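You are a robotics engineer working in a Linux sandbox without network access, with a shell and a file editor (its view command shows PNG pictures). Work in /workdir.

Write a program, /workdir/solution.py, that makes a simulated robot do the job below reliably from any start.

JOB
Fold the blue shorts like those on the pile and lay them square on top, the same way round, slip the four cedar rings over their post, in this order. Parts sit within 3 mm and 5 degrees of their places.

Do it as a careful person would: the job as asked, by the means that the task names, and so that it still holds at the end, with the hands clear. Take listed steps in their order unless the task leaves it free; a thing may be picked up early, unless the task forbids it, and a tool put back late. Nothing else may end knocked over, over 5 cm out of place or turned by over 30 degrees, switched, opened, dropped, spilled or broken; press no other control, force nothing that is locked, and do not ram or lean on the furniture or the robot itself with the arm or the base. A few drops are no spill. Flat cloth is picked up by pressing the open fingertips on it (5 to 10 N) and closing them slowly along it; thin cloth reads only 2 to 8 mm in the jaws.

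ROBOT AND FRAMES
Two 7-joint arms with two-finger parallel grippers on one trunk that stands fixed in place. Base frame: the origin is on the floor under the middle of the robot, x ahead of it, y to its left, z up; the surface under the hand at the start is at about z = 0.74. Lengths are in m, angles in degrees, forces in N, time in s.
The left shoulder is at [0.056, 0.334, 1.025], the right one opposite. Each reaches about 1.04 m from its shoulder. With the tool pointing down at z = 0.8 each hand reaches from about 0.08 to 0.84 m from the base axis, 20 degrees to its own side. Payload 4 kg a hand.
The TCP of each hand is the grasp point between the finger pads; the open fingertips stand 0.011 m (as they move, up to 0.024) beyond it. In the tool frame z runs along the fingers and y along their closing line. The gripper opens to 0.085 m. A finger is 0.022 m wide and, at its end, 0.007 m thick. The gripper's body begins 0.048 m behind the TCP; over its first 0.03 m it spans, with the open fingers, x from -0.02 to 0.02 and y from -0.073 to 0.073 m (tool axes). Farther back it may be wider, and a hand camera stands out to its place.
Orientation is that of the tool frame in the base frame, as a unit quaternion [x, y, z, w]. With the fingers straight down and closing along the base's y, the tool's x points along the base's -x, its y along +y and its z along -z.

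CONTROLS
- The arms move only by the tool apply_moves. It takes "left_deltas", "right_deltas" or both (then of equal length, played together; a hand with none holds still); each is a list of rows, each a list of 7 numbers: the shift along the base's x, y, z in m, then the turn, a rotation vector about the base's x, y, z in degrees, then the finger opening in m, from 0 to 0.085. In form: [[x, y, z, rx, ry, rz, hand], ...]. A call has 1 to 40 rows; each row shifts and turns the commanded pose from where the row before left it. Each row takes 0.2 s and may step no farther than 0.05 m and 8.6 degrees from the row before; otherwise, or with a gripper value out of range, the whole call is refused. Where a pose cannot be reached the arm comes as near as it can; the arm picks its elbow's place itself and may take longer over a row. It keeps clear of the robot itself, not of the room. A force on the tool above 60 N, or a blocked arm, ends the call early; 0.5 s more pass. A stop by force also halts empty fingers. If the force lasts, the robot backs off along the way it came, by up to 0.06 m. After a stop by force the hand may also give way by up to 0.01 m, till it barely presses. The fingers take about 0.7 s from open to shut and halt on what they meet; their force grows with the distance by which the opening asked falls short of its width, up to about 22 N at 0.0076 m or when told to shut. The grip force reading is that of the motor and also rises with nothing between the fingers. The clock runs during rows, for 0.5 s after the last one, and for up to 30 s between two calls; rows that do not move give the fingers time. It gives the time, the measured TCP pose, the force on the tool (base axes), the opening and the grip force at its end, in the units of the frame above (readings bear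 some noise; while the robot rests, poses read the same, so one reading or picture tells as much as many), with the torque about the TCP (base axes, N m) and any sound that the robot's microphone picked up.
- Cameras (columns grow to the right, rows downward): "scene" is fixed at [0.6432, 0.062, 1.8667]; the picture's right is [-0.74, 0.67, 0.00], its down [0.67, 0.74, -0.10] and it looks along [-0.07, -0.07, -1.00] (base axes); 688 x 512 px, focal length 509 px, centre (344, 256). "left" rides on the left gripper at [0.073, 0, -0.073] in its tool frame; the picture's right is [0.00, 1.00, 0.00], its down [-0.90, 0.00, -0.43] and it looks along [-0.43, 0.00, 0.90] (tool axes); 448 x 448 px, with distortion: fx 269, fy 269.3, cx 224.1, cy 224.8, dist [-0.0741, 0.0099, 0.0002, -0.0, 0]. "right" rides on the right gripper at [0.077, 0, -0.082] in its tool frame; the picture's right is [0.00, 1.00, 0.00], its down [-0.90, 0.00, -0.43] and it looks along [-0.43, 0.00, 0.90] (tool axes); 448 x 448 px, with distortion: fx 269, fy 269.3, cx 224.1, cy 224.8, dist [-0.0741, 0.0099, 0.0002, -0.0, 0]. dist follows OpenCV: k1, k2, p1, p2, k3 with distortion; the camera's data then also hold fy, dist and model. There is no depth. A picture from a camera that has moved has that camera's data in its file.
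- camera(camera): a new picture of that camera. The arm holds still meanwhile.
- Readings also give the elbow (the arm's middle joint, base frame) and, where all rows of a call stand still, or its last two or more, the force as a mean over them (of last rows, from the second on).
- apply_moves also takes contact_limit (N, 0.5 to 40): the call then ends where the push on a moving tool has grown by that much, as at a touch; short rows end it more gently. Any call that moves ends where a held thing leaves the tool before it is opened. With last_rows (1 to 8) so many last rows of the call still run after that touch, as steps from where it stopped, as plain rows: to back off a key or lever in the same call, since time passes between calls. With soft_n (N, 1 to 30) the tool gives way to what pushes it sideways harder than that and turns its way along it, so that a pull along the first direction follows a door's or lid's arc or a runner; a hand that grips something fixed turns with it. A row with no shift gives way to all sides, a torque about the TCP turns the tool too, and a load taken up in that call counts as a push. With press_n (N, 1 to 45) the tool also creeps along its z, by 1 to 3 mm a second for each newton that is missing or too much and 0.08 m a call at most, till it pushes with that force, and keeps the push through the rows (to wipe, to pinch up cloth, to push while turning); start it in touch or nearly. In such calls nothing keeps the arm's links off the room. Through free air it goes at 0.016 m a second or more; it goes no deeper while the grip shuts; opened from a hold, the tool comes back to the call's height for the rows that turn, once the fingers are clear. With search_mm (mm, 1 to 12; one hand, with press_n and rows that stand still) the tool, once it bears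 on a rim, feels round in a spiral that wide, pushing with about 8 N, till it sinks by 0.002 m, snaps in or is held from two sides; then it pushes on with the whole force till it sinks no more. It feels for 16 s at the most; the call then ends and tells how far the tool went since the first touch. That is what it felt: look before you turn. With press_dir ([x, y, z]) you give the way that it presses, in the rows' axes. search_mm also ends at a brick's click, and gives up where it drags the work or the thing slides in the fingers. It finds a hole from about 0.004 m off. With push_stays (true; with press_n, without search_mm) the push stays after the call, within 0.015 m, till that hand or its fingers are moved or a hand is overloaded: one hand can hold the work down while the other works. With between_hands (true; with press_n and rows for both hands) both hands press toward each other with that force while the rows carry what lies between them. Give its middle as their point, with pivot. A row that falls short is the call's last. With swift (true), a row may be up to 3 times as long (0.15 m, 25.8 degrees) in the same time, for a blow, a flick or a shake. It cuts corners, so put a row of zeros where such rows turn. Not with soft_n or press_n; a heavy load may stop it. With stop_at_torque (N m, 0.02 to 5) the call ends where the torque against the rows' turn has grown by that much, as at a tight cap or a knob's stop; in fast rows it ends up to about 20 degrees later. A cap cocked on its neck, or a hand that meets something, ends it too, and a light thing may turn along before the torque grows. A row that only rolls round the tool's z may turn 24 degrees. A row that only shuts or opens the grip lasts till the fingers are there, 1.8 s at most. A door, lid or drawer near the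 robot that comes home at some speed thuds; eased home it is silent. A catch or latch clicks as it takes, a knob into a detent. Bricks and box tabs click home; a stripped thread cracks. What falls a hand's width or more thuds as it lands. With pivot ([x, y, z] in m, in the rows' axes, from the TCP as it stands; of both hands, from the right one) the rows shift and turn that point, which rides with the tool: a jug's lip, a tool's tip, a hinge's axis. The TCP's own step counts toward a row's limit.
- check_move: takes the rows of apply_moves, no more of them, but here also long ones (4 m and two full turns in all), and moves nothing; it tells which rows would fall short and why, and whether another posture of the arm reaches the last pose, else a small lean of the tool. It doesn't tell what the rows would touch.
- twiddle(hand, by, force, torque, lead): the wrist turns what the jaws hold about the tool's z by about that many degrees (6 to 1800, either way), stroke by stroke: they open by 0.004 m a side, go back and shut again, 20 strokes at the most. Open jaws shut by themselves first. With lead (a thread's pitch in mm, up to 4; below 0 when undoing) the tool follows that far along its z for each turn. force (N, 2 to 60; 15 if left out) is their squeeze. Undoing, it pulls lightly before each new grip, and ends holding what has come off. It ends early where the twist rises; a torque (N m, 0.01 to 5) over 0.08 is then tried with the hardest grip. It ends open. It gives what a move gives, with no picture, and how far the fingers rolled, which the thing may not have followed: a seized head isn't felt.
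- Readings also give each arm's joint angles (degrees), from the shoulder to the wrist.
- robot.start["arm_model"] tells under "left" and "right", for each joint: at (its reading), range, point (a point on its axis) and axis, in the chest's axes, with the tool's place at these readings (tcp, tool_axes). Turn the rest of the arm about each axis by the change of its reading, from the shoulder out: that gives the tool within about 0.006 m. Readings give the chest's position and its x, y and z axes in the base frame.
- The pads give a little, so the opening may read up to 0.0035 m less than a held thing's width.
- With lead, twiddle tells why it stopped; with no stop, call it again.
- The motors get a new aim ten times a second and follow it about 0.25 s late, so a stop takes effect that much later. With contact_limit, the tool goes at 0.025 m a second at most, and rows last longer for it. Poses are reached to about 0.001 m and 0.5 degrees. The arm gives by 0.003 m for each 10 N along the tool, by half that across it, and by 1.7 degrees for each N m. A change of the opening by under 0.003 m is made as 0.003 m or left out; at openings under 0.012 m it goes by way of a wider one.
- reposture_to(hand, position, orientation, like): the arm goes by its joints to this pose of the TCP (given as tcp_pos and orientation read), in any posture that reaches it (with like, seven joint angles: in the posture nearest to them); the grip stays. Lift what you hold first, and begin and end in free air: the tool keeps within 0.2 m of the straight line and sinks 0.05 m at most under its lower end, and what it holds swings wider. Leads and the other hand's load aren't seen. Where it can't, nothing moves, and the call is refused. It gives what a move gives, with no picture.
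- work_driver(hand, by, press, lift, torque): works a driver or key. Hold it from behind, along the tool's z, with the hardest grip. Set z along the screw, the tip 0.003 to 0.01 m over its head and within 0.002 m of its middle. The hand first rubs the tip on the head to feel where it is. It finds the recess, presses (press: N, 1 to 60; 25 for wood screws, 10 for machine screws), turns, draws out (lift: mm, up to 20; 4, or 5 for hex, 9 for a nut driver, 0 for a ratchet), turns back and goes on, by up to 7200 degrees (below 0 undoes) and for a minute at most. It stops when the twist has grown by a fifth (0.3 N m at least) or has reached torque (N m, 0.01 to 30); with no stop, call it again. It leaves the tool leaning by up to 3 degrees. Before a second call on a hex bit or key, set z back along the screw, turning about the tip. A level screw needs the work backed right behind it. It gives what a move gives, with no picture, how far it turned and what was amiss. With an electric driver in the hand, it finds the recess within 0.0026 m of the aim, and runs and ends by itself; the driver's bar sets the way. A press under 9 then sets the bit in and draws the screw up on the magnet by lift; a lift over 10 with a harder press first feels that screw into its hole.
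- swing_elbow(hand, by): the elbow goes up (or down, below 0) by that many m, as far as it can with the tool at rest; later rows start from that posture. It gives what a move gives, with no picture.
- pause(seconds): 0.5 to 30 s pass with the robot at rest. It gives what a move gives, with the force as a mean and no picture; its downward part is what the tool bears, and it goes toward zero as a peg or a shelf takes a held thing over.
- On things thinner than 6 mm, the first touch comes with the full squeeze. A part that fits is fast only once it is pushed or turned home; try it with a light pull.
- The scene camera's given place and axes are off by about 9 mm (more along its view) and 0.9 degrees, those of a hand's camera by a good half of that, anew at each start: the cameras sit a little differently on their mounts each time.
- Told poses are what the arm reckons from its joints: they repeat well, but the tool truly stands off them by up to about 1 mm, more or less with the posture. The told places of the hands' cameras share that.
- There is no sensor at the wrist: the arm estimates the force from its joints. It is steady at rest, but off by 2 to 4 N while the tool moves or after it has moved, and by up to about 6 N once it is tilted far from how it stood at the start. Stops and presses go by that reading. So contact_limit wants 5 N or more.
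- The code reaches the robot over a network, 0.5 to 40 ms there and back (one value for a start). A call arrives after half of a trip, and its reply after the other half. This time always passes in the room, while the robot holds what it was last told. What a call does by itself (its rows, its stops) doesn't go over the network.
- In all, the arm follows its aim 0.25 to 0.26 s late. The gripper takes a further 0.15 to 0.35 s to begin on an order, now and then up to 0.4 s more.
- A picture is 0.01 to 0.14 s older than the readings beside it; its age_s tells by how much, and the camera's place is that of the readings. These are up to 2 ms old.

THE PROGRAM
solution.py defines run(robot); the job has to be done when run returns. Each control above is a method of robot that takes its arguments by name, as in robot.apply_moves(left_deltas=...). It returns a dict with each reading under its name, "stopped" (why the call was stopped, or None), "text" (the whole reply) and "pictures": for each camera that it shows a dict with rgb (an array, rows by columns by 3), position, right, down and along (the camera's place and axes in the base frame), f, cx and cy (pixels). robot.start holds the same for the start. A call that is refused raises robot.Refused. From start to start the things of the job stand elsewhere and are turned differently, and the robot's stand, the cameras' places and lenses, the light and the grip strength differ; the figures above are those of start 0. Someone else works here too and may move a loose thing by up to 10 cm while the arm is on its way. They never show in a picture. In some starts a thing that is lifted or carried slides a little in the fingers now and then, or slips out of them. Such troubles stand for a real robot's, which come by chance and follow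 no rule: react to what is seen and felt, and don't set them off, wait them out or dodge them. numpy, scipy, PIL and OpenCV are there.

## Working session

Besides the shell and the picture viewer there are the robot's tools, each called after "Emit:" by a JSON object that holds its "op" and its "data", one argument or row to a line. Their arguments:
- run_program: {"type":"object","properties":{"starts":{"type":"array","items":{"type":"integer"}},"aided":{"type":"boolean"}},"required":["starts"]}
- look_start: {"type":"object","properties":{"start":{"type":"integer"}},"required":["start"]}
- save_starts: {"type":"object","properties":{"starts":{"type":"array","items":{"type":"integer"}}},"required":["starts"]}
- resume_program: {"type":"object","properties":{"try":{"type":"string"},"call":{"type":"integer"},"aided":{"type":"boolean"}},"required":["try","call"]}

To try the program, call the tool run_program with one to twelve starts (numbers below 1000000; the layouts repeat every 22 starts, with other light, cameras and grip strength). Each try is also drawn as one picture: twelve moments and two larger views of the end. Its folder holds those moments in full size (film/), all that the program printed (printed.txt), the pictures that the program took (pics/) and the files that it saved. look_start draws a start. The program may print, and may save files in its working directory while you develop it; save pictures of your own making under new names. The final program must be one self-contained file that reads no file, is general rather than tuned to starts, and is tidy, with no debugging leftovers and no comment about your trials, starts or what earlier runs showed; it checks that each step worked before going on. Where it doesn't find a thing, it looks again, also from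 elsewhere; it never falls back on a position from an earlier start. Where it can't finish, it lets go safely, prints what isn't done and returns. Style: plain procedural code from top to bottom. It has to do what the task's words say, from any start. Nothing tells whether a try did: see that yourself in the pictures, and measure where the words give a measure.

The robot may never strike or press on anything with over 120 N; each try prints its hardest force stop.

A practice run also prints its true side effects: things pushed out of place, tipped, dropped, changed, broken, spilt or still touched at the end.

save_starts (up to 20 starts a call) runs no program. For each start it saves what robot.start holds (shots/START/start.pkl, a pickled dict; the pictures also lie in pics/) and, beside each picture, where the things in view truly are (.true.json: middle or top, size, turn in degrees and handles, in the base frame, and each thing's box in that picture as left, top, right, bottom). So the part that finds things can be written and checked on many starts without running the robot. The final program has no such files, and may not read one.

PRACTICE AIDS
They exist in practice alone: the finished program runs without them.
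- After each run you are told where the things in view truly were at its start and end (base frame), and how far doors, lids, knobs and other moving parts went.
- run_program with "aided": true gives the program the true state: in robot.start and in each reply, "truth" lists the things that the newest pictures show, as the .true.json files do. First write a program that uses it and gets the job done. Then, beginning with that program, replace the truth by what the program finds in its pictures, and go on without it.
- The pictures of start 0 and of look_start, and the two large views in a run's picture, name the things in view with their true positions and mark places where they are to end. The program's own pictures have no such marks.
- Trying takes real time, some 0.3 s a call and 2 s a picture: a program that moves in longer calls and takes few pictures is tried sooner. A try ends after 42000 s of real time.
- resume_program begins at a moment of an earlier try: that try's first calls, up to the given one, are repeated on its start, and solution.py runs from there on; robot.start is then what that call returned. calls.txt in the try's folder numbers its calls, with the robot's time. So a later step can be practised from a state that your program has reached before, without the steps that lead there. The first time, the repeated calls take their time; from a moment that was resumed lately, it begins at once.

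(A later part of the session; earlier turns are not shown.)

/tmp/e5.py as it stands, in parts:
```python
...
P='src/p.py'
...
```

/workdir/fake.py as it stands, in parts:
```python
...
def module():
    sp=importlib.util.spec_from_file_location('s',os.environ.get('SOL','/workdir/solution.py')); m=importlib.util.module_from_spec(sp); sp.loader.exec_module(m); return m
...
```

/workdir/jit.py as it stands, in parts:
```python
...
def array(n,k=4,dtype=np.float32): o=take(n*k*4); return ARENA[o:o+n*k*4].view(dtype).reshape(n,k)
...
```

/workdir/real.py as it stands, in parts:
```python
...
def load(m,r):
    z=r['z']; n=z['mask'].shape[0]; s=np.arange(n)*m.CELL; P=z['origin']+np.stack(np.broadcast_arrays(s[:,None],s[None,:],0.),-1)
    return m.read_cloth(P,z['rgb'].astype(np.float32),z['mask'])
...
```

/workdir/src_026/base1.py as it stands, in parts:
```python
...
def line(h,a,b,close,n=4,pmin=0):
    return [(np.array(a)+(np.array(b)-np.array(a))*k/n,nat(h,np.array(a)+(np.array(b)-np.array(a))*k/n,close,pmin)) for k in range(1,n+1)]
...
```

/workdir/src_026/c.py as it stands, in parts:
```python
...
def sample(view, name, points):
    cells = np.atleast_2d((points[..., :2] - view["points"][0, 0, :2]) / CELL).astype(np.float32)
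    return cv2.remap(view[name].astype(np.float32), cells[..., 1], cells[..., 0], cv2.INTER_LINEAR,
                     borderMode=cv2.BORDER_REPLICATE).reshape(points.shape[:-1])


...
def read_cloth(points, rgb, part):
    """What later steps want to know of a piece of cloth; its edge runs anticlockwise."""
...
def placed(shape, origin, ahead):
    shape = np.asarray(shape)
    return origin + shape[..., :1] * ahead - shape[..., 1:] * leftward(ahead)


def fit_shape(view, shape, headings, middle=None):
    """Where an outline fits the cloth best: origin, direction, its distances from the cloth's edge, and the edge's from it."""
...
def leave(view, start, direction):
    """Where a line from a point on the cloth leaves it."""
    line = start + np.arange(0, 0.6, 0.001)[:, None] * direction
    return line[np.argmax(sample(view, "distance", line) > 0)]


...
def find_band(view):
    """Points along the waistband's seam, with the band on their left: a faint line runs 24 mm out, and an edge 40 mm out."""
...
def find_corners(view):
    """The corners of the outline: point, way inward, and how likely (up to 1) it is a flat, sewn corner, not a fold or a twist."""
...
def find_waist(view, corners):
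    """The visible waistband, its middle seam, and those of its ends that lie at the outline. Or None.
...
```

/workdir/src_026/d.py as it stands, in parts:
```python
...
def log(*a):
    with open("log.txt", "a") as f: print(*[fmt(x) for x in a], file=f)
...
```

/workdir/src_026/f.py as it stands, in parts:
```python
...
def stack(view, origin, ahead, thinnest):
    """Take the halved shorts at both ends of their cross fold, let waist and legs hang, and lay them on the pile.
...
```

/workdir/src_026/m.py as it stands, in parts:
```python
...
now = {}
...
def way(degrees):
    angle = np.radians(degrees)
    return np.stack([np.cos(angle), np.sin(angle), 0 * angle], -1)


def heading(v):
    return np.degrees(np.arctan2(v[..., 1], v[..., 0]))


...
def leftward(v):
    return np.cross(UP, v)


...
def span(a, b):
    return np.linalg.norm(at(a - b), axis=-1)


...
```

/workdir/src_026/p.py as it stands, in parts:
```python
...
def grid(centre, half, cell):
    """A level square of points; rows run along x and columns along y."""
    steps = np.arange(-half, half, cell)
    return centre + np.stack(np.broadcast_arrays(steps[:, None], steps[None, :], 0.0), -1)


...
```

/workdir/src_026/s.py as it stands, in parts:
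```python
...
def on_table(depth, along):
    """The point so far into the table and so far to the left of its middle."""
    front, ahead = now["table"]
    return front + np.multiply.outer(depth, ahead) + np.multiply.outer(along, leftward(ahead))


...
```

```bash
cd /workdir; export OMP_NUM_THREADS=1; python seq.py 026 195 8 5006:10:17 5011:8:17 5004:11:18 5007:10:18 5008:9:15 5001:11:13 5002:11:14
```

```text
(no output)
```

View /workdir/v/a.png

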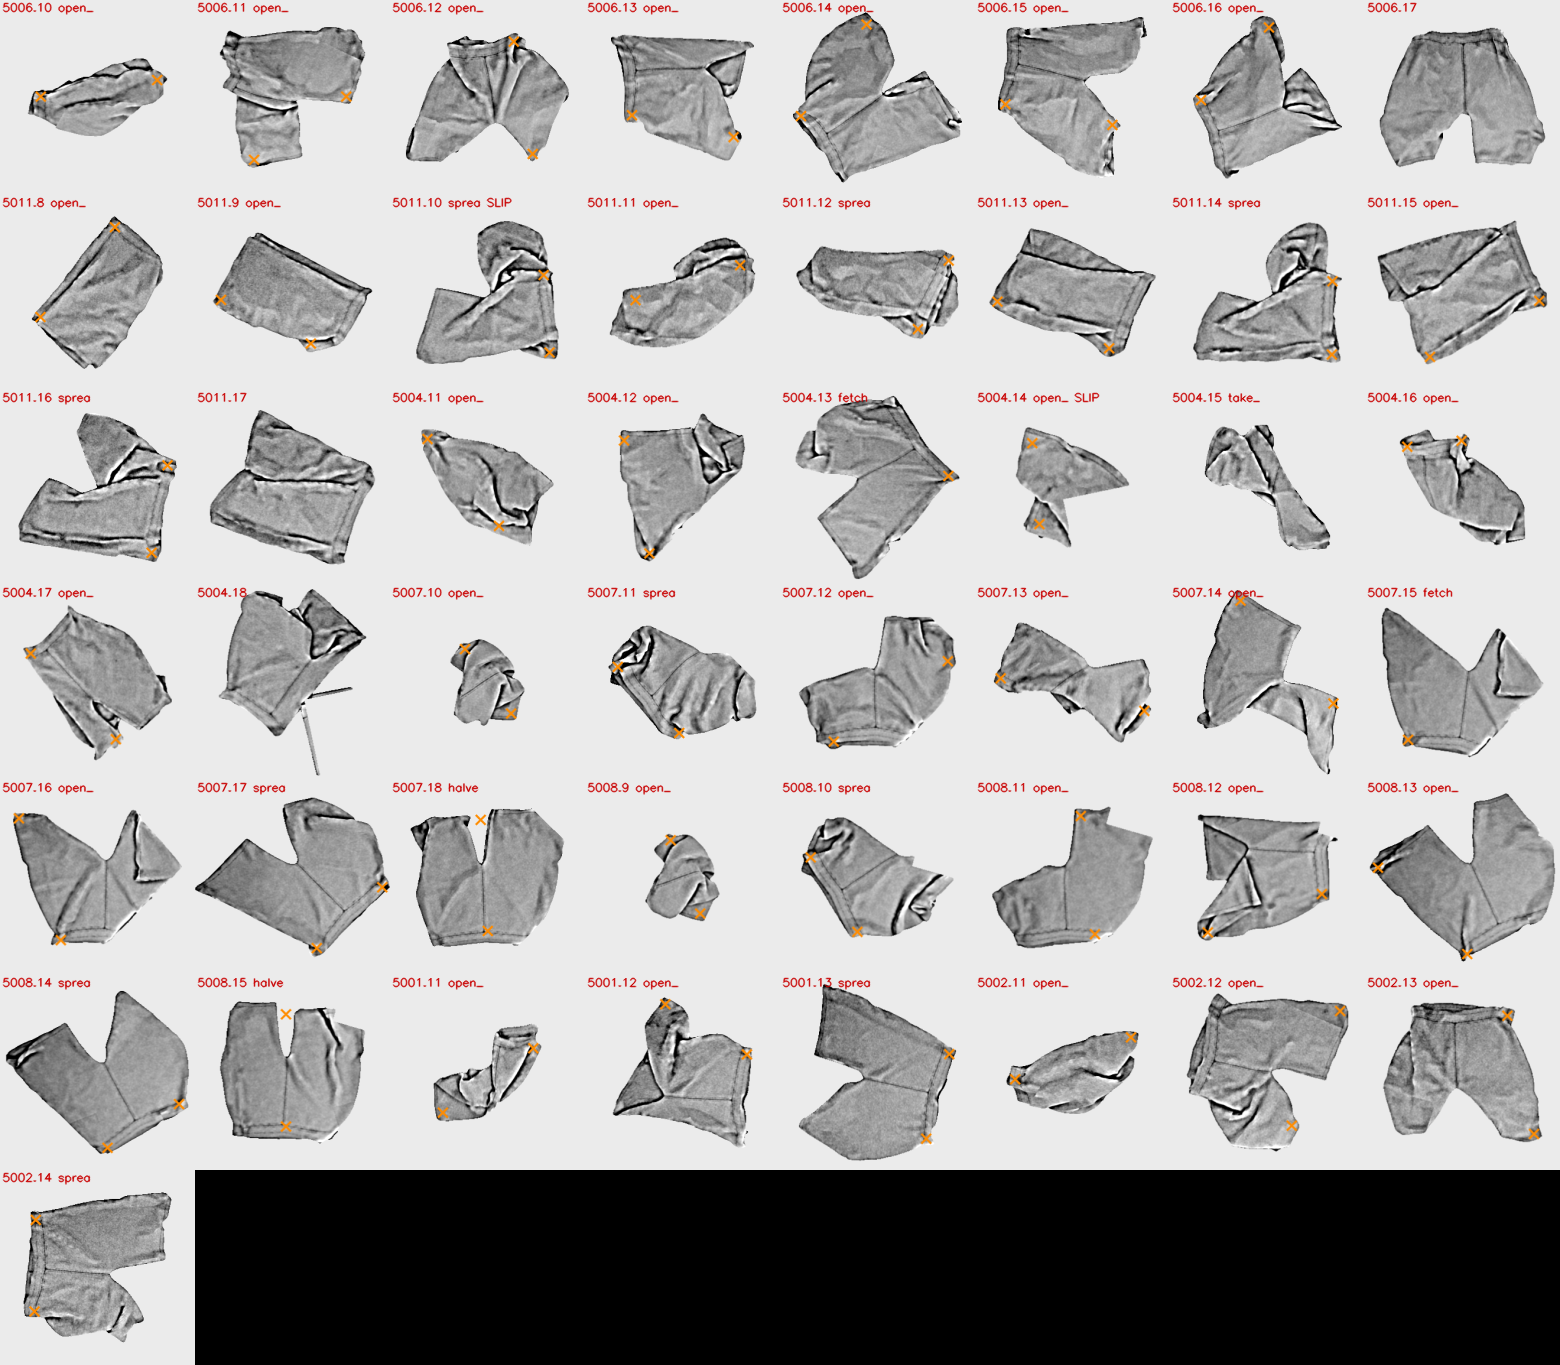

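```bash
cd /workdir; export OMP_NUM_THREADS=1; cat > tv.py <<'E'
# views in the table's frame, with grips (orange), releases of the lay before (green), the pile and the reach circles
import sys,re,pickle,cv2,numpy as np
from fake import module
m=module(); run=sys.argv[1]; W=int(sys.argv[2]); N=int(sys.argv[3]); ims=[]
for st in sys.argv[4:]:
    st,a,b=st.split(':'); d=f'runs/{run}_start{st}'; L=open(d+'/log.txt').read(); m.now.update(pickle.load(open(d+'/world.pkl','rb'))); O,A=m.now['table']; Lf=m.leftward(A)
    for k in range(int(a),int(b)+1):
        z=np.load(f'{d}/v{k:02d}.npz'); P=m.grid(z['origin']+[.6,.6,0],.6,m.CELL); S=W/1.3
        M=np.array([[-Lf[1],-Lf[0],0],[-A[1],-A[0],0]])*m.CELL*S; px=lambda p:np.c_[(.6-(np.atleast_2d(p)-O)@Lf)*S,(.74-(np.atleast_2d(p)-O)@A)*S]; M[:,2]=px(P[0,0])[0]
        rgb=np.clip(z['rgb'].astype(float)*1.25,0,255).astype(np.uint8)[...,::-1]; im=cv2.warpAffine(cv2.GaussianBlur(rgb,(0,0),.5),M,(W,int(.9*S)))
        ip=lambda p:np.round(px(p)).astype(np.int32)
        cv2.polylines(im,[ip(np.array([m.on_table(0,-.8),m.on_table(0,.8),m.on_table(.72,.8),m.on_table(.72,-.8)]))],True,(0,0,255),1)
        for s in (1,-1): cv2.circle(im,tuple(ip(np.array([.057,.334*s,0]))[0].tolist()),int(.95*S),(200,200,200))
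        pre=L[:L.index(f'VIEW {k} ')]; T=L[L.index(f'VIEW {k} '):].split('\nVIEW')[0]; op=re.findall(r'> (open_out|spread|halve|stack|take_up|fetch)',T)
        g=T.split('< grip')[0].split('\n')[-2] if '< grip' in T else ''
        for p in re.findall(r'[lr]:(\[.*?\])',g): cv2.drawMarker(im,tuple(ip(np.array(eval(p)))[0].tolist()),(0,140,255),cv2.MARKER_TILTED_CROSS,10,2)
        last=pre.split('\nVIEW')[-1]
        if '< lay' in last:
            for p in re.findall(r'[lr]:(\[.*?\])',last.split('< lay')[0].split('\n')[-3]): cv2.circle(im,tuple(ip(np.array(eval(p)))[0].tolist()),4,(0,255,0),1)
            pl=eval(re.findall(r'> lay real=\d+ \w+ (\[.*?\]\])',last)[-1]); cv2.arrowedLine(im,*[tuple(ip(np.array(pl[1])-t*np.array(pl[2]))[0].tolist()) for t in (.44,0)],(0,255,0),1,tipLength=.05)
        cv2.putText(im,f"{st}.{k} {op[-1] if op else ''}",(2,12),0,.45,(0,255,255),1,cv2.LINE_AA); ims.append(im)
ims+=[ims[0]*0]*(-len(ims)%N); cv2.imwrite('v/a.png',np.vstack([np.hstack(ims[k:k+N]) for k in range(0,len(ims),N)]))
E
python tv.py 026 400 4 5007:11:18 5008:10:15 5001:6:7 5004:12:15
```

```text
(no output)
```

View /workdir/v/a.png

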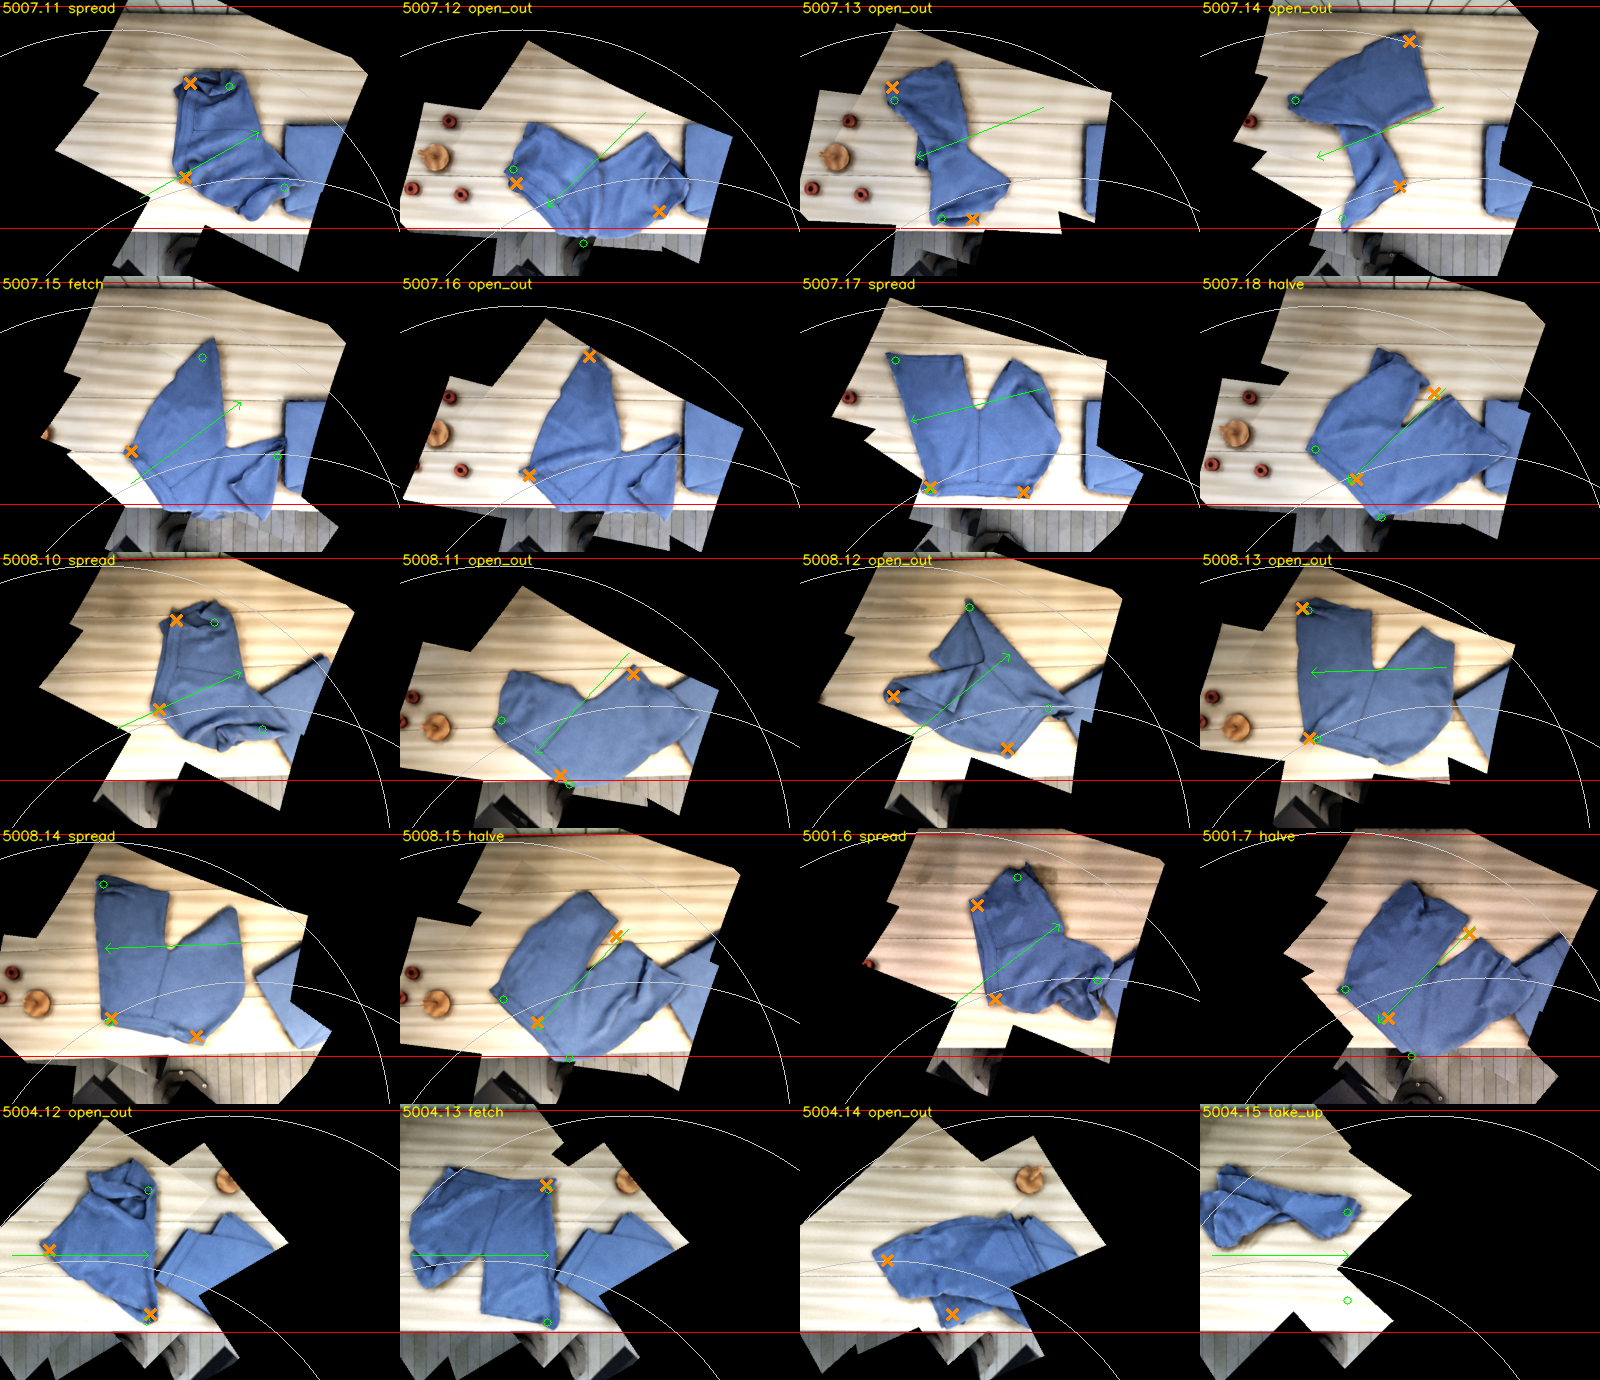

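```bash
cd /workdir; export OMP_NUM_THREADS=1; cat > wq.py <<'E'
# enlarged views with what find_waist makes of them
import sys,re,pickle,cv2,numpy as np
from fake import module
from multiprocessing import Pool
run=sys.argv[1]; W=int(sys.argv[2]); N=int(sys.argv[3])
def job(j):
    st,k=j; m=module(); d=f'runs/{run}_start{st}' if '_' not in st else 'runs/'+st.replace('_','_start'); m.now.update(pickle.load(open(d+'/world.pkl','rb'))); L=open(d+'/log.txt').read()
    P=re.findall(r'PILE (\[.*?\]) (\S+)',L[:L.index(f'VIEW {k} ')])
    if P: a=m.way(float(P[-1][1])); m.now['pile']=(np.array(eval(P[-1][0]))-m.placed(m.PILE_MIDDLE,0,a),a)
    z=np.load(f'{d}/v{k:02d}.npz'); v=m.read_cloth(m.grid(z['origin']+[.6,.6,0],.6,m.CELL),z['rgb'].astype(np.float32),z['mask']>0)
    s=v['shade']; hp=s-cv2.GaussianBlur(s,(0,0),4); g=np.clip(150+hp*350+(s-np.median(s[v['mask']>0]))*100,0,255); g[v['mask']==0]=235; v['g']=g
    c=(v['edge'].min(0)+v['edge'].max(0))/2; S=W/.68; Q=m.grid(c,.34,1/S)[:W,:W]; im=cv2.cvtColor(m.sample(v,'g',Q).astype(np.uint8),cv2.COLOR_GRAY2BGR)
    px=lambda p:np.round(((np.atleast_2d(p)-Q[0,0])*S)[:,1::-1]).astype(np.int32); pt=lambda p:tuple(px(p)[0].tolist())
    C=m.find_corners(v); w=m.find_waist(v,C); t=f"{st}.{k} a{v['area']:.3f}"
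    for p,i,sw in C: cv2.circle(im,pt(p),3,(0,160,0) if sw>.5 else (0,0,0),1)
    if w:
        cv2.polylines(im,[px(w['band'])],False,(255,0,0),1); t+=f" b{m.span(w['band'][0],w['band'][-1]):.2f} {'W' if w['whole'] else ''}{'T' if w['tucked'] else ''}"
        for p,cl in w['ends']: cv2.drawMarker(im,pt(p),(0,140,255),cv2.MARKER_TILTED_CROSS,10,2)
        if w['seam']: cv2.line(im,pt(w['seam'][0]),pt(w['seam'][0]+.06*w['seam'][1]),(0,0,255),1); t+=' '+'/'.join(f"{m.span(p,w['seam'][0])*100:.0f}" for p,_ in w['ends'])
    cv2.putText(im,t,(2,12),0,.45,(0,0,200),1,cv2.LINE_AA); return im
J=[(s.split(':')[0],k) for s in sys.argv[4:] for k in range(int(s.split(':')[1]),int(s.split(':')[-1])+1)]
with Pool(2) as p: ims=p.map(job,J,1)
ims+=[ims[0]*0]*(-len(ims)%N); cv2.imwrite('v/a.png',np.vstack([np.hstack(ims[k:k+N]) for k in range(0,len(ims),N)]))
E
python wq.py 026 390 4 5006:12:17 5011:10 5011:12:14 5011:16:17 5002:13 5007:12 5008:11 5004:18
```

```text
(no output)
```

View /workdir/v/a.png

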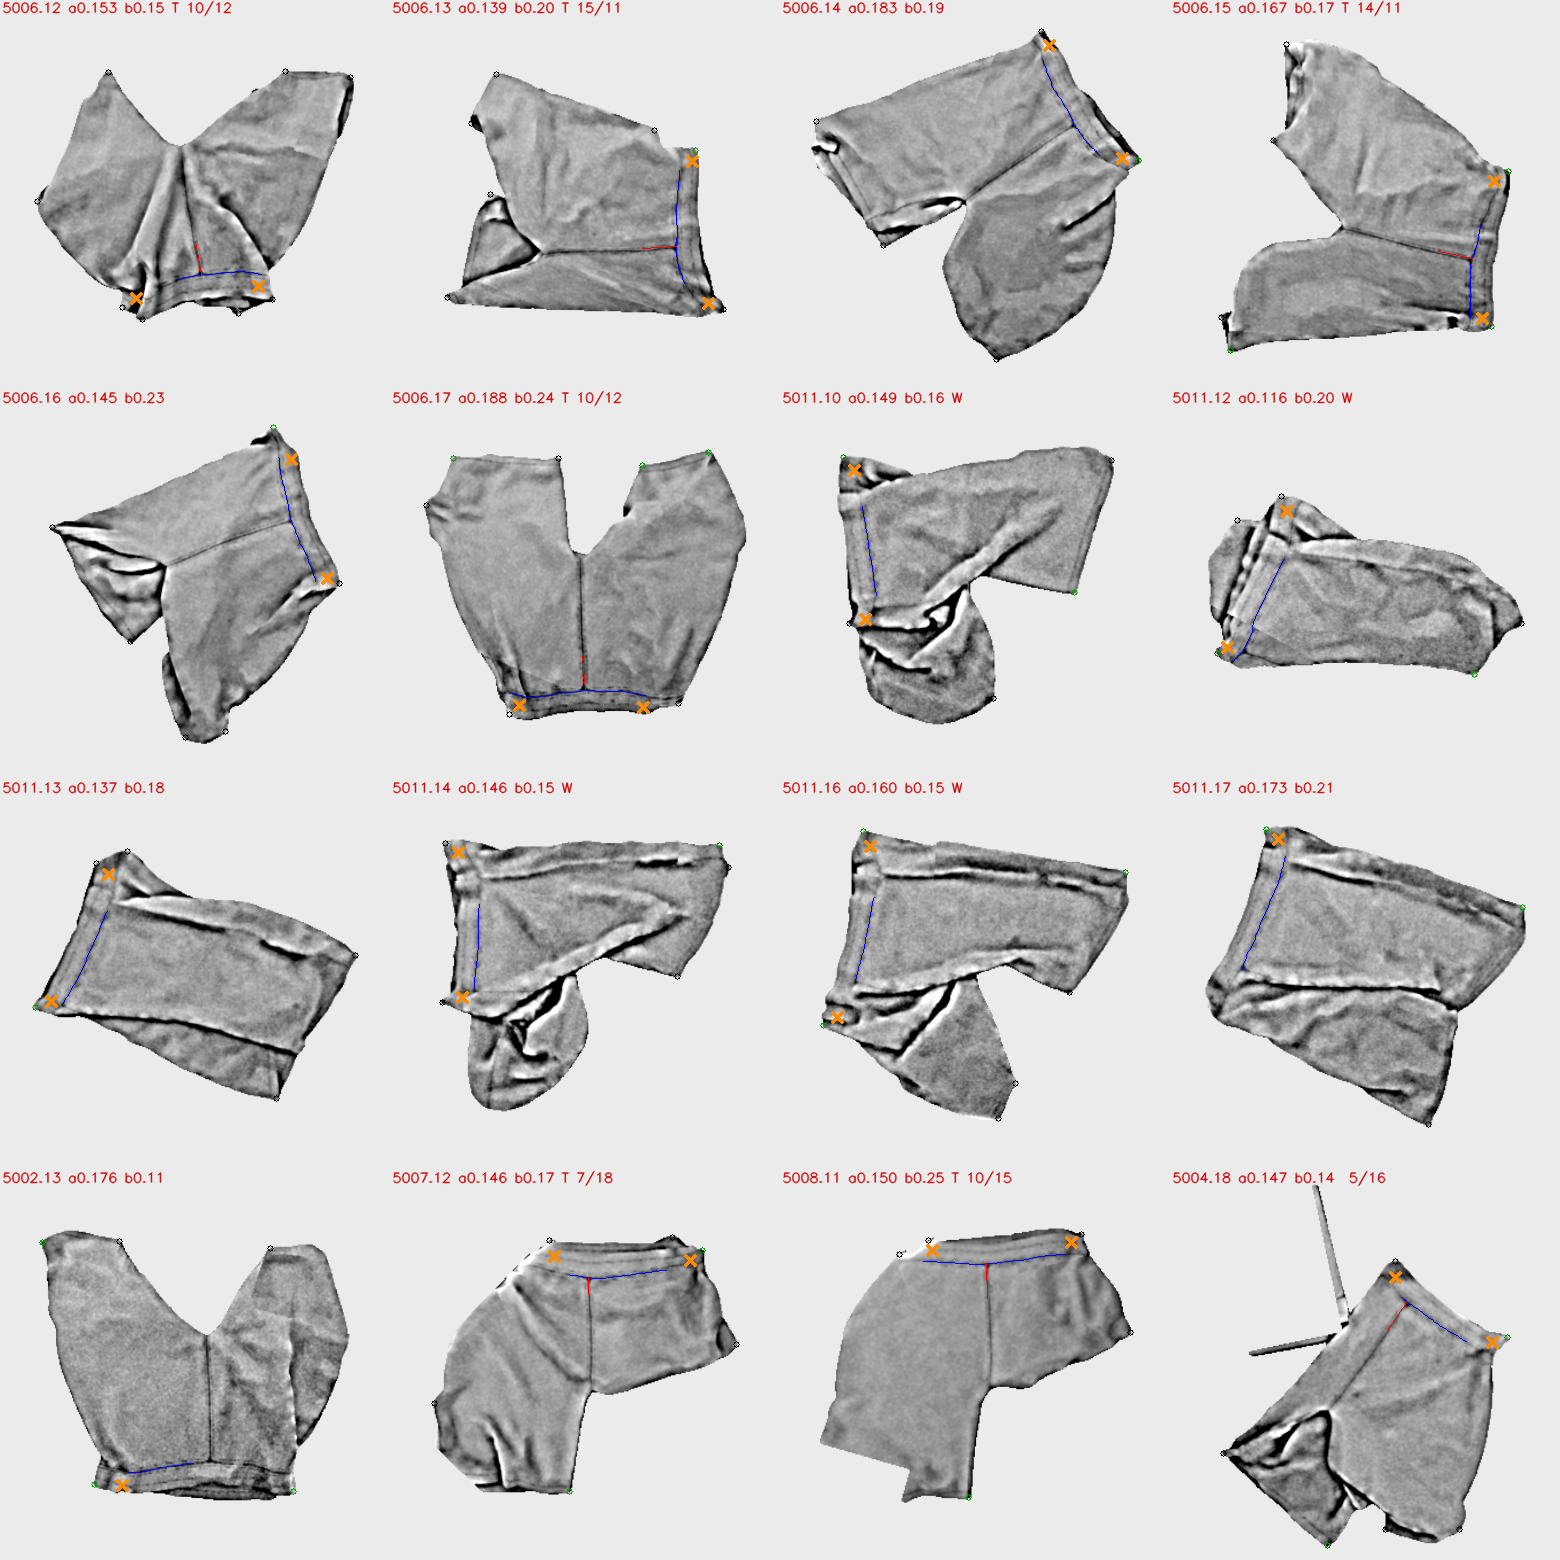

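```bash
cd /workdir; export OMP_NUM_THREADS=1; cat > fl.py <<'E'
import sys,re,pickle,cv2,numpy as np
from fake import module
m=module(); ims=[]; W=int(sys.argv[1])
for s in sys.argv[3:]:
    r,k=s.split(':'); k=int(k); d='runs/'+r.replace('_','_start'); L=open(d+'/log.txt').read()
    o,a=[np.array(eval(x)) for x in re.findall(r'\[.*?\]',L[L.index(f'VIEW {k} '):].split('PILEPOSE')[1].split('\n')[0])]
    z=np.load(f'{d}/v{k:02d}.npz'); v=dict(points=m.grid(z['origin']+[.6,.6,0],.6,m.CELL)); S=W/.62
    X=np.arange(.42,-.1,-1/S); Y=np.arange(-.28,.34,1/S)[:W]; P=m.placed(np.stack(np.broadcast_arrays(X[:,None],Y[None,:]),-1),o,a)
    g=z['rgb'].astype(np.float32); g=g*(120/np.median(g[z['mask']>0].mean(1))); g=g+1.5*(g-cv2.GaussianBlur(g,(0,0),3))
    im=np.clip(np.dstack([m.sample(dict(v,c=g[...,c]),'c',P) for c in (2,1,0)]),0,255).astype(np.uint8).copy()
    px=lambda p:np.round(np.c_[(p[:,1]+.28)*S,(.42-p[:,0])*S]).astype(np.int32); cv2.polylines(im,[px(m.PILE)],True,(0,0,255),1)
    T=eval(L[L.index(f'VIEW {k} '):].split('\n')[0].split(' ',5)[5])
    if T['own_corners']:
        for j,p in enumerate(px((np.array(T['own_corners']+[T['neck']])-o)@np.c_[a,-m.leftward(a)])): cv2.circle(im,tuple(p.tolist()),5,[(0,200,0),(0,200,0),(0,0,255),(0,0,255),(0,255,255)][j],2)
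    cv2.putText(im,s,(2,14),0,.5,(0,0,200),1,cv2.LINE_AA); ims.append(im)
N=int(sys.argv[2]); ims+=[ims[0]*0]*(-len(ims)%N); cv2.imwrite('v/a.png',np.vstack([np.hstack(ims[k:k+N]) for k in range(0,len(ims),N)]))
E
python fl.py 500 3 026_5004:10 026_5005:9 026_5007:23 026_5008:18 025_95:12 025_105:9
```

```text
(no output)
```

View /workdir/v/a.png

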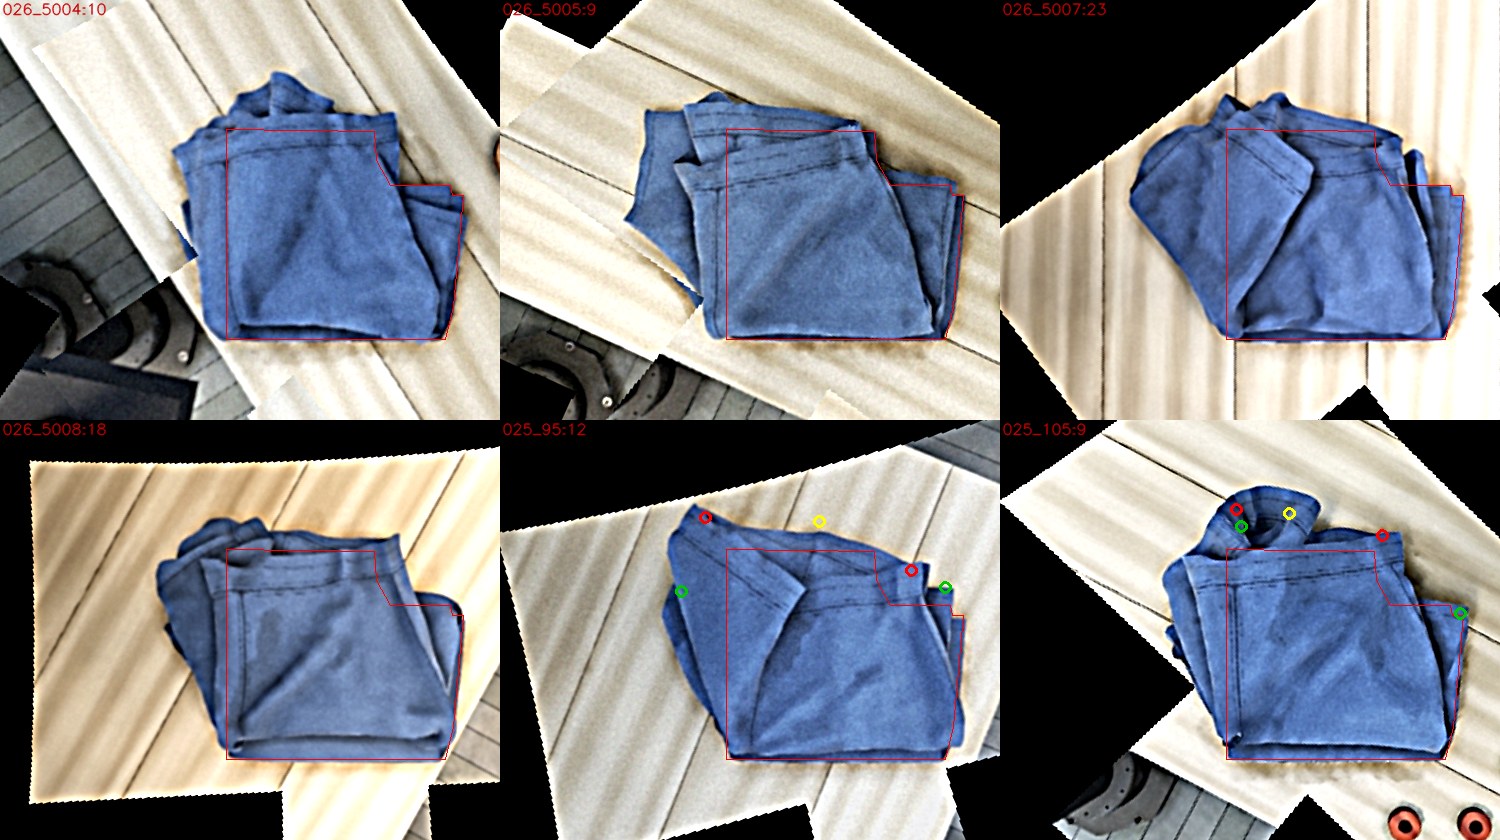

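```bash
cd /workdir; export OMP_NUM_THREADS=1; python nt.py 025_93 025_100 025_101 025_105 025_98 025_108 025_109 025_91 | cut -c1-170; grep -h TRUTH runs/025_start93/log.txt; python - <<'E'
import re,numpy as np
from fake import module
m=module()
E={5000:([[0.918,-0.439,0.782],[0.894,-0.463,0.78],[0.958,-0.359,0.8],[0.956,-0.346,0.773]],[0.933,-0.197,0.79],[0.808,-0.327,0.784]),
5002:([[0.805,-0.549,0.783],[0.768,-0.571,0.788],[0.842,-0.499,0.801],[0.832,-0.444,0.774]],[0.788,-0.476,0.782],[0.709,-0.445,0.787]),
5003:([[0.867,-0.635,0.78],[0.825,-0.642,0.784],[0.922,-0.588,0.781],[0.89,-0.571,0.783]],[0.973,-0.424,0.787],[0.807,-0.482,0.784]),
5005:([[0.883,-0.516,0.787],[0.841,-0.523,0.773],[0.929,-0.476,0.776],[0.966,-0.428,0.777]],[0.972,-0.314,0.796],[0.821,-0.382,0.783]),
5009:([[0.886,-0.566,0.794],[0.869,-0.587,0.786],[0.923,-0.475,0.802],[0.944,-0.484,0.775]],[0.942,-0.325,0.787],[0.798,-0.436,0.783]),
5010:([[0.837,-0.502,0.782],[0.833,-0.531,0.783],[0.842,-0.433,0.789],[0.822,-0.432,0.786]],[0.812,-0.303,0.803],[0.708,-0.416,0.784])}
for st,(C,n,c) in E.items():
    L=open(f'runs/026_start{st}/log.txt').read(); P=re.findall(r'PILE (\[.*?\]) (\S+)',L)[-1]; H=re.findall(r'from (\[.*?\]) (\S+)',L)[0]; a=m.way(float(P[1])); o=np.array(eval(P[0]))-m.placed(m.PILE_MIDDLE,0,a); X=np.array(C+[n,c])
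    print(st,np.round(1000*np.c_[(X-o)@a,-(X-o)@m.leftward(a),X[:,2]-.772]).astype(int).tolist(),'pile off home',round(1000*m.span(np.array(eval(P[0])),np.array(eval(H[0])))),round(float(P[1])-float(H[1]),1))
E
```

```text
025_93   T seen n/f/l/r [ 6 19 13 -2] bare [6 6 5 3] true [  6  17  11 -15] beyond 14 crease 0.015 band -14 top 0.044 eye [ 0.01 -0.  ] 0.46
025_100  T seen n/f/l/r [16 10  2 -1] bare [6 8 6 4] true [ 18   5 -14 -28] beyond 11 crease 0.017 band -2 top 0.041 eye [0.13 0.15] 0.46
025_101  T seen n/f/l/r [ 1 14  5  0] bare [3 5 5 4] true [-15  20  -6 -27] beyond 13 crease 0.012 band -25 top 0.044 eye [0.05 0.18] 0.46
025_105  F seen n/f/l/r [ 3 78 78  5] bare [7 9 7 4] true [-7 50 70 -4] beyond 72 crease 0.016 band 6 top 0.063 eye [0.13 0.15] 0.46
025_105  T seen n/f/l/r [ 7 10 13  1] bare [ 7 10  8  5] true [ -5   9  11 -16] beyond 10 crease 0.008 band 0 top 0.039 eye [0.13 0.15] 0.46
025_98   F seen n/f/l/r [31 24 30 -2] bare [35  3 36  1] true [  3  24   7 -17] beyond 23 crease 0.009 band 4 top 0.040 eye [0.13 0.15] 0.46
025_108  F seen n/f/l/r [17  4  2 -2] bare [ 4 16 11  3] true [ 11  -3 -11 -11] beyond 14 crease 0.010 band -25 top 0.046 eye [0.13 0.15] 0.46
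025_109  F seen n/f/l/r [21 11  2  1] bare [6 7 6 3] true [ 15   6 -20   3] beyond 16 crease 0.017 band -31 top 0.040 eye [0.13 0.14] 0.46
025_91   T seen n/f/l/r [22 36 13 23] bare [ 27 373 367  28] true [ -1 -15  -4 -10] beyond 11 crease 0.014 band 0 top 0.067 eye [0.13 0.15] 0.46
TRUTH {'name': 'blue shorts', 'centre': [0.769, -0.33, 0.783], 'corners': [[0.618, -0.238, 0.785], [0.69, -0.49, 0.782], [0.896, -0.443, 0.778], [0.884, -0.185, 0.782]], 'top_z': 0.816, 'own_corners': [[0.897, -0.43, 0.78], [0.879, -0.456, 0.784], [0.907, -0.34, 0.79], [0.92, -0.327, 0.772]], 'lies_open': 0.3, 'neck': [0.891, -0.199, 0.795]}
5000 [[203, 270, 10], [173, 287, 8], [261, 202, 28], [262, 189, 1], [277, 39, 18], [124, 134, 12]] pile off home 3 -0.1
5002 [[187, 261, 11], [147, 278, 16], [231, 217, 29], [230, 161, 2], [181, 187, 10], [108, 144, 15]] pile off home 4 -0.4
5003 [[216, 263, 8], [177, 281, 12], [256, 203, 9], [221, 196, 11], [262, 32, 15], [117, 132, 12]] pile off home 4 1.3
5005 [[204, 241, 15], [164, 255, 1], [242, 194, 4], [270, 140, 5], [257, 27, 24], [120, 120, 11]] pile off home 3 0.5
5009 [[205, 259, 22], [188, 280, 14], [244, 169, 30], [264, 179, 3], [265, 20, 15], [119, 128, 11]] pile off home 4 0.2
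5010 [[210, 258, 10], [196, 284, 11], [239, 195, 17], [220, 187, 14], [256, 63, 31], [119, 132, 12]] pile off home 0 -0.0
```

```bash
cd /workdir; python - <<'E'
import json,glob
seen=set()
for f in sorted(glob.glob('shots/*/pics/*.true.json'))+sorted(glob.glob('start0/pics/*.true.json')):
    T=json.load(open(f)); T=T if isinstance(T,list) else T.get('things',T)
    for t in T:
        if 'folded' in t['name'] and len(seen)<3 and str(t.get('centre')) not in seen: seen.add(str(t.get('centre'))); print(f,t)
E
grep -h TRUTH runs/025_start{100,101,105,98,108,109}/log.txt | cut -c1-170; ls runs/026_start5010/pics | tail -5
```

```text
shots/16/pics/000_left.true.json {'name': 'folded shorts', 'centre': [0.723, -0.429, 0.764], 'size': [0.317, 0.278, 0.016], 'yaw': -69.0, 'tilt': 0, 'foot_top_z': [0.756, 0.772], 'box': [-12, 270, 44, 345]}
shots/16/pics/000_left.true.json {'name': 'folded shorts', 'centre': [0.71, -0.419, 0.748], 'size': [0.317, 0.278, 0.016], 'yaw': -72.0, 'tilt': 0, 'foot_top_z': [0.737, 0.758], 'box': [-12, 254, 52, 334]}
shots/20/pics/000_left.true.json {'name': 'folded shorts', 'centre': [0.405, -0.814, 0.764], 'size': [0.317, 0.278, 0.016], 'yaw': -135.0, 'tilt': 0, 'foot_top_z': [0.756, 0.772]}
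TRUTH {'name': 'blue shorts', 'centre': [0.665, -0.479, 0.785], 'corners': [[0.51, -0.447, 0.789], [0.619, -0.653, 0.777], [0.802, -0.559, 0.788], [0.735, -0.304, 0.781]]
TRUTH {'name': 'blue shorts', 'centre': [0.862, 0.197, 0.785], 'corners': [[0.692, 0.146, 0.788], [0.872, 0.02, 0.776], [1.036, 0.187, 0.786], [0.833, 0.36, 0.79]], 'top_
TRUTH {'name': 'blue shorts', 'centre': [0.67, -0.429, 0.782], 'corners': [[0.511, -0.414, 0.792], [0.617, -0.664, 0.774], [0.84, -0.495, 0.77], [0.671, -0.258, 0.768]], 
TRUTH {'name': 'blue shorts', 'centre': [0.647, -0.483, 0.784], 'corners': [[0.49, -0.43, 0.787], [0.619, -0.669, 0.784], [0.794, -0.565, 0.79], [0.711, -0.302, 0.781]], 
TRUTH {'name': 'blue shorts', 'centre': [0.416, -0.619, 0.784], 'corners': [[0.287, -0.503, 0.794], [0.314, -0.775, 0.78], [0.518, -0.742, 0.777], [0.566, -0.51, 0.779]],
TRUTH {'name': 'blue shorts', 'centre': [0.421, -0.626, 0.783], 'corners': [[0.277, -0.54, 0.798], [0.34, -0.787, 0.787], [0.54, -0.753, 0.782], [0.525, -0.48, 0.783]], '
TRUTH {'name': 'blue shorts', 'centre': [0.687, -0.323, 0.784], 'corners': [[0.563, -0.44, 0.788], [0.746, -0.479, 0.774], [0.852, -0.24, 0.787], [0.588, -0.196, 0.792]],
282_left.png
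286_right.json
286_right.png
288_right.json
288_right.png
```

```bash
cd /workdir; export OMP_NUM_THREADS=1; python fl.py 520 3 026_5000:10 026_5002:18 026_5003:10 026_5005:16 026_5009:9 026_5010:8
```

```text
(no output)
```

View /workdir/v/a.png

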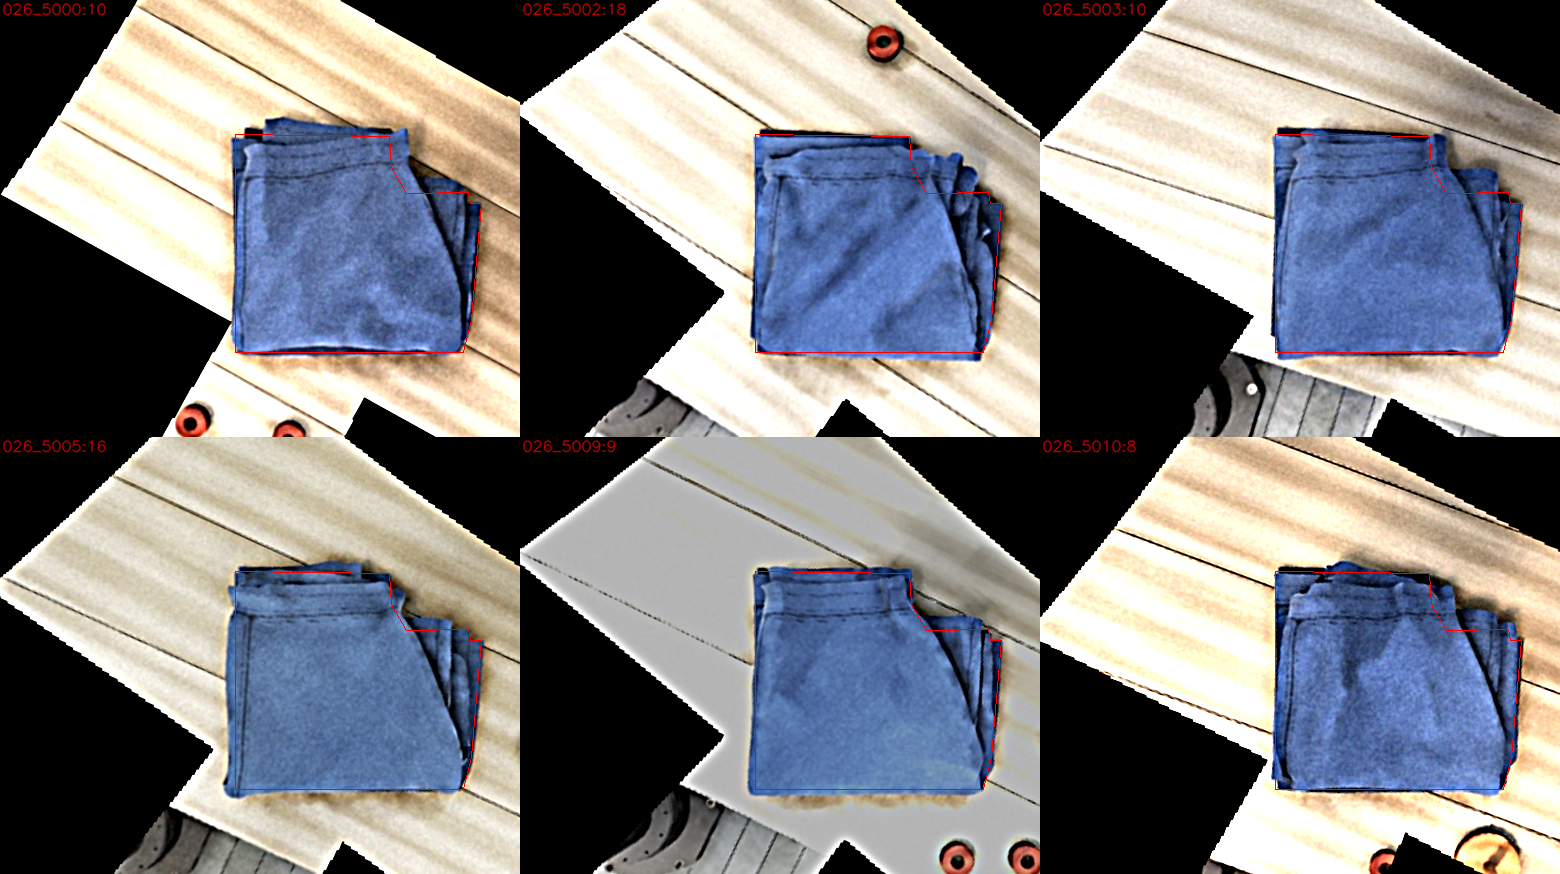

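```bash
cd /workdir; export OMP_NUM_THREADS=1; cat > sc.py <<'E'
import sys,re,glob,pickle,cv2,numpy as np
from fake import module
from multiprocessing import Pool
def job(d):
    m=module(); L=open(d+'/log.txt').read().split('\n'); out=[]; m.now.update(pickle.load(open(d+'/world.pkl','rb')))
    for i,l in enumerate(L):
        if l.startswith('< halve ['):
            try: j=next(j for j in range(i,len(L)) if L[j].startswith('VIEW'))
            except StopIteration: continue
            k=int(L[j].split()[1]); z=np.load(f'{d}/v{k:02d}.npz'); v=m.read_cloth(m.grid(z['origin']+[.6,.6,0],.6,m.CELL),z['rgb'].astype(np.float32),z['mask']>0)
            o,a,r,e=m.fit_shape(v,m.HALVED,[m.heading(np.array(eval(l[8:])))]); E=(v['edge']-o)@np.c_[a,-m.leftward(a)]
            sd=np.array([-cv2.pointPolygonTest(np.float32(m.HALVED),tuple(map(float,p)),True) for p in E]); up=E[:,0]>.12
            W=[m.span(*(m.leave(v,m.placed((x,.1),o,a),s*m.leftward(a)) for s in (1,-1))) for x in (.21,.18,.15,0,-.19)]
            band=m.find_band(v); B=band is not None and (band-o)@np.c_[a,-m.leftward(a)]
            nx=next((x for x in L[j:] if x.startswith(('NEAT','> open','> spread'))),'')[:10]
            out.append(f"{d[5:].replace('start','')}:{k:2d} p90 {np.percentile(np.r_[r,e],90)*1000:2.0f} out waist {sd[up].max()*1000:3.0f} legs {sd[~up].max()*1000:3.0f} in {-sd.min()*1000:3.0f} W {np.round(np.array(W)*1000).astype(int)} far {E[:,0].max()*1000:.0f} band {band is not None and round(B[:,0].mean()*1000)} {nx}")
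    return out
if __name__=='__main__':
    D=sorted(sum((glob.glob(f'runs/{a}*') for a in sys.argv[1:]),[]))
    with Pool(2) as p: print(*sum(p.map(job,D,1),[]),sep='\n')
E
python sc.py 025 026
```

```text
025_100: 7 p90 34 out waist  31 legs  56 in  29 W [222 242 260 304 317] far 258 band 88 > open_out
025_100:12 p90 12 out waist  13 legs   7 in  23 W [174 191 207 255 276] far 263 band 219 NEAT True
025_101:16 p90  9 out waist   5 legs  15 in  15 W [199 209 227 270 268] far 255 band 200 NEAT True
025_105: 7 p90 17 out waist  49 legs  16 in  17 W [245 266 257 267 276] far 241 band 205 NEAT False
025_105:15 p90  7 out waist  12 legs   8 in  11 W [186 208 224 270 269] far 262 band 216 NEAT True
025_108:13 p90  7 out waist   4 legs  10 in  14 W [196 215 229 258 275] far 251 band 204 NEAT False
025_109: 6 p90  7 out waist   4 legs   7 in  16 W [184 206 223 262 275] far 254 band 205 NEAT False
025_89: 8 p90 19 out waist  13 legs  24 in  11 W [205 225 240 286 288] far 248 band 210 NEAT False
025_90:14 p90  8 out waist   1 legs  15 in  10 W [189 206 222 269 285] far 250 band 205 NEAT False
025_91:10 p90 22 out waist  40 legs  62 in  39 W [236 237 240 257 109] far 247 band 212 NEAT True
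025_93: 6 p90  7 out waist   3 legs   9 in  14 W [189 210 225 266 275] far 252 band 206 NEAT True
025_95:10 p90  8 out waist   8 legs  12 in   7 W [198 218 234 269 271] far 253 band 205 NEAT False
025_95:18 p90  8 out waist   5 legs   8 in  10 W [196 216 229 270 278] far 250 band 206 
025_98:10 p90 16 out waist  39 legs   3 in  21 W [238 250 237 257 269] far 239 band 205 NEAT False
026_5000: 8 p90  6 out waist   3 legs   9 in  15 W [196 211 225 268 279] far 253 band 208 NEAT True
026_5001: 8 p90 14 out waist  32 legs   9 in  16 W [195 213 233 241 251] far 282 band 190 NEAT False
026_5001:15 p90 14 out waist  24 legs  17 in  24 W [220 225 241 288 267] far 258 band 100 NEAT False
026_5002: 8 p90 18 out waist  48 legs  16 in  22 W [207 252 273 252 281] far 236 band 189 NEAT False
026_5002:16 p90 22 out waist  53 legs  12 in  24 W [218 270 268 252 272] far 235 band 14 NEAT True
026_5003: 8 p90  7 out waist   7 legs  10 in  11 W [193 214 229 272 270] far 257 band 208 NEAT True
026_5004: 8 p90 13 out waist  15 legs  12 in  22 W [208 220 243 274 281] far 241 band 210 NEAT False
026_5005: 7 p90 13 out waist   5 legs  16 in  17 W [192 209 228 279 274] far 255 band 213 NEAT False
026_5005:14 p90  7 out waist   7 legs   8 in  12 W [199 215 230 274 278] far 253 band 210 NEAT True
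026_5006: 7 p90 14 out waist  43 legs  15 in  15 W [224 259 269 269 270] far 243 band 202 NEAT False
026_5007:19 p90 15 out waist  15 legs  17 in  18 W [211 220 234 283 268] far 253 band 201 NEAT False
026_5008:16 p90 23 out waist  60 legs  13 in  27 W [219 274 276 269 249] far 238 band 100 NEAT False
026_5009: 7 p90  8 out waist   5 legs  10 in   9 W [187 213 228 274 265] far 255 band 203 NEAT True
026_5010: 6 p90 11 out waist   6 legs  12 in  21 W [195 213 230 267 282] far 244 band 107 NEAT True
026_5011: 7 p90 24 out waist  46 legs  24 in  23 W [235 262 263 276 272] far 243 band 206 > open_out
```

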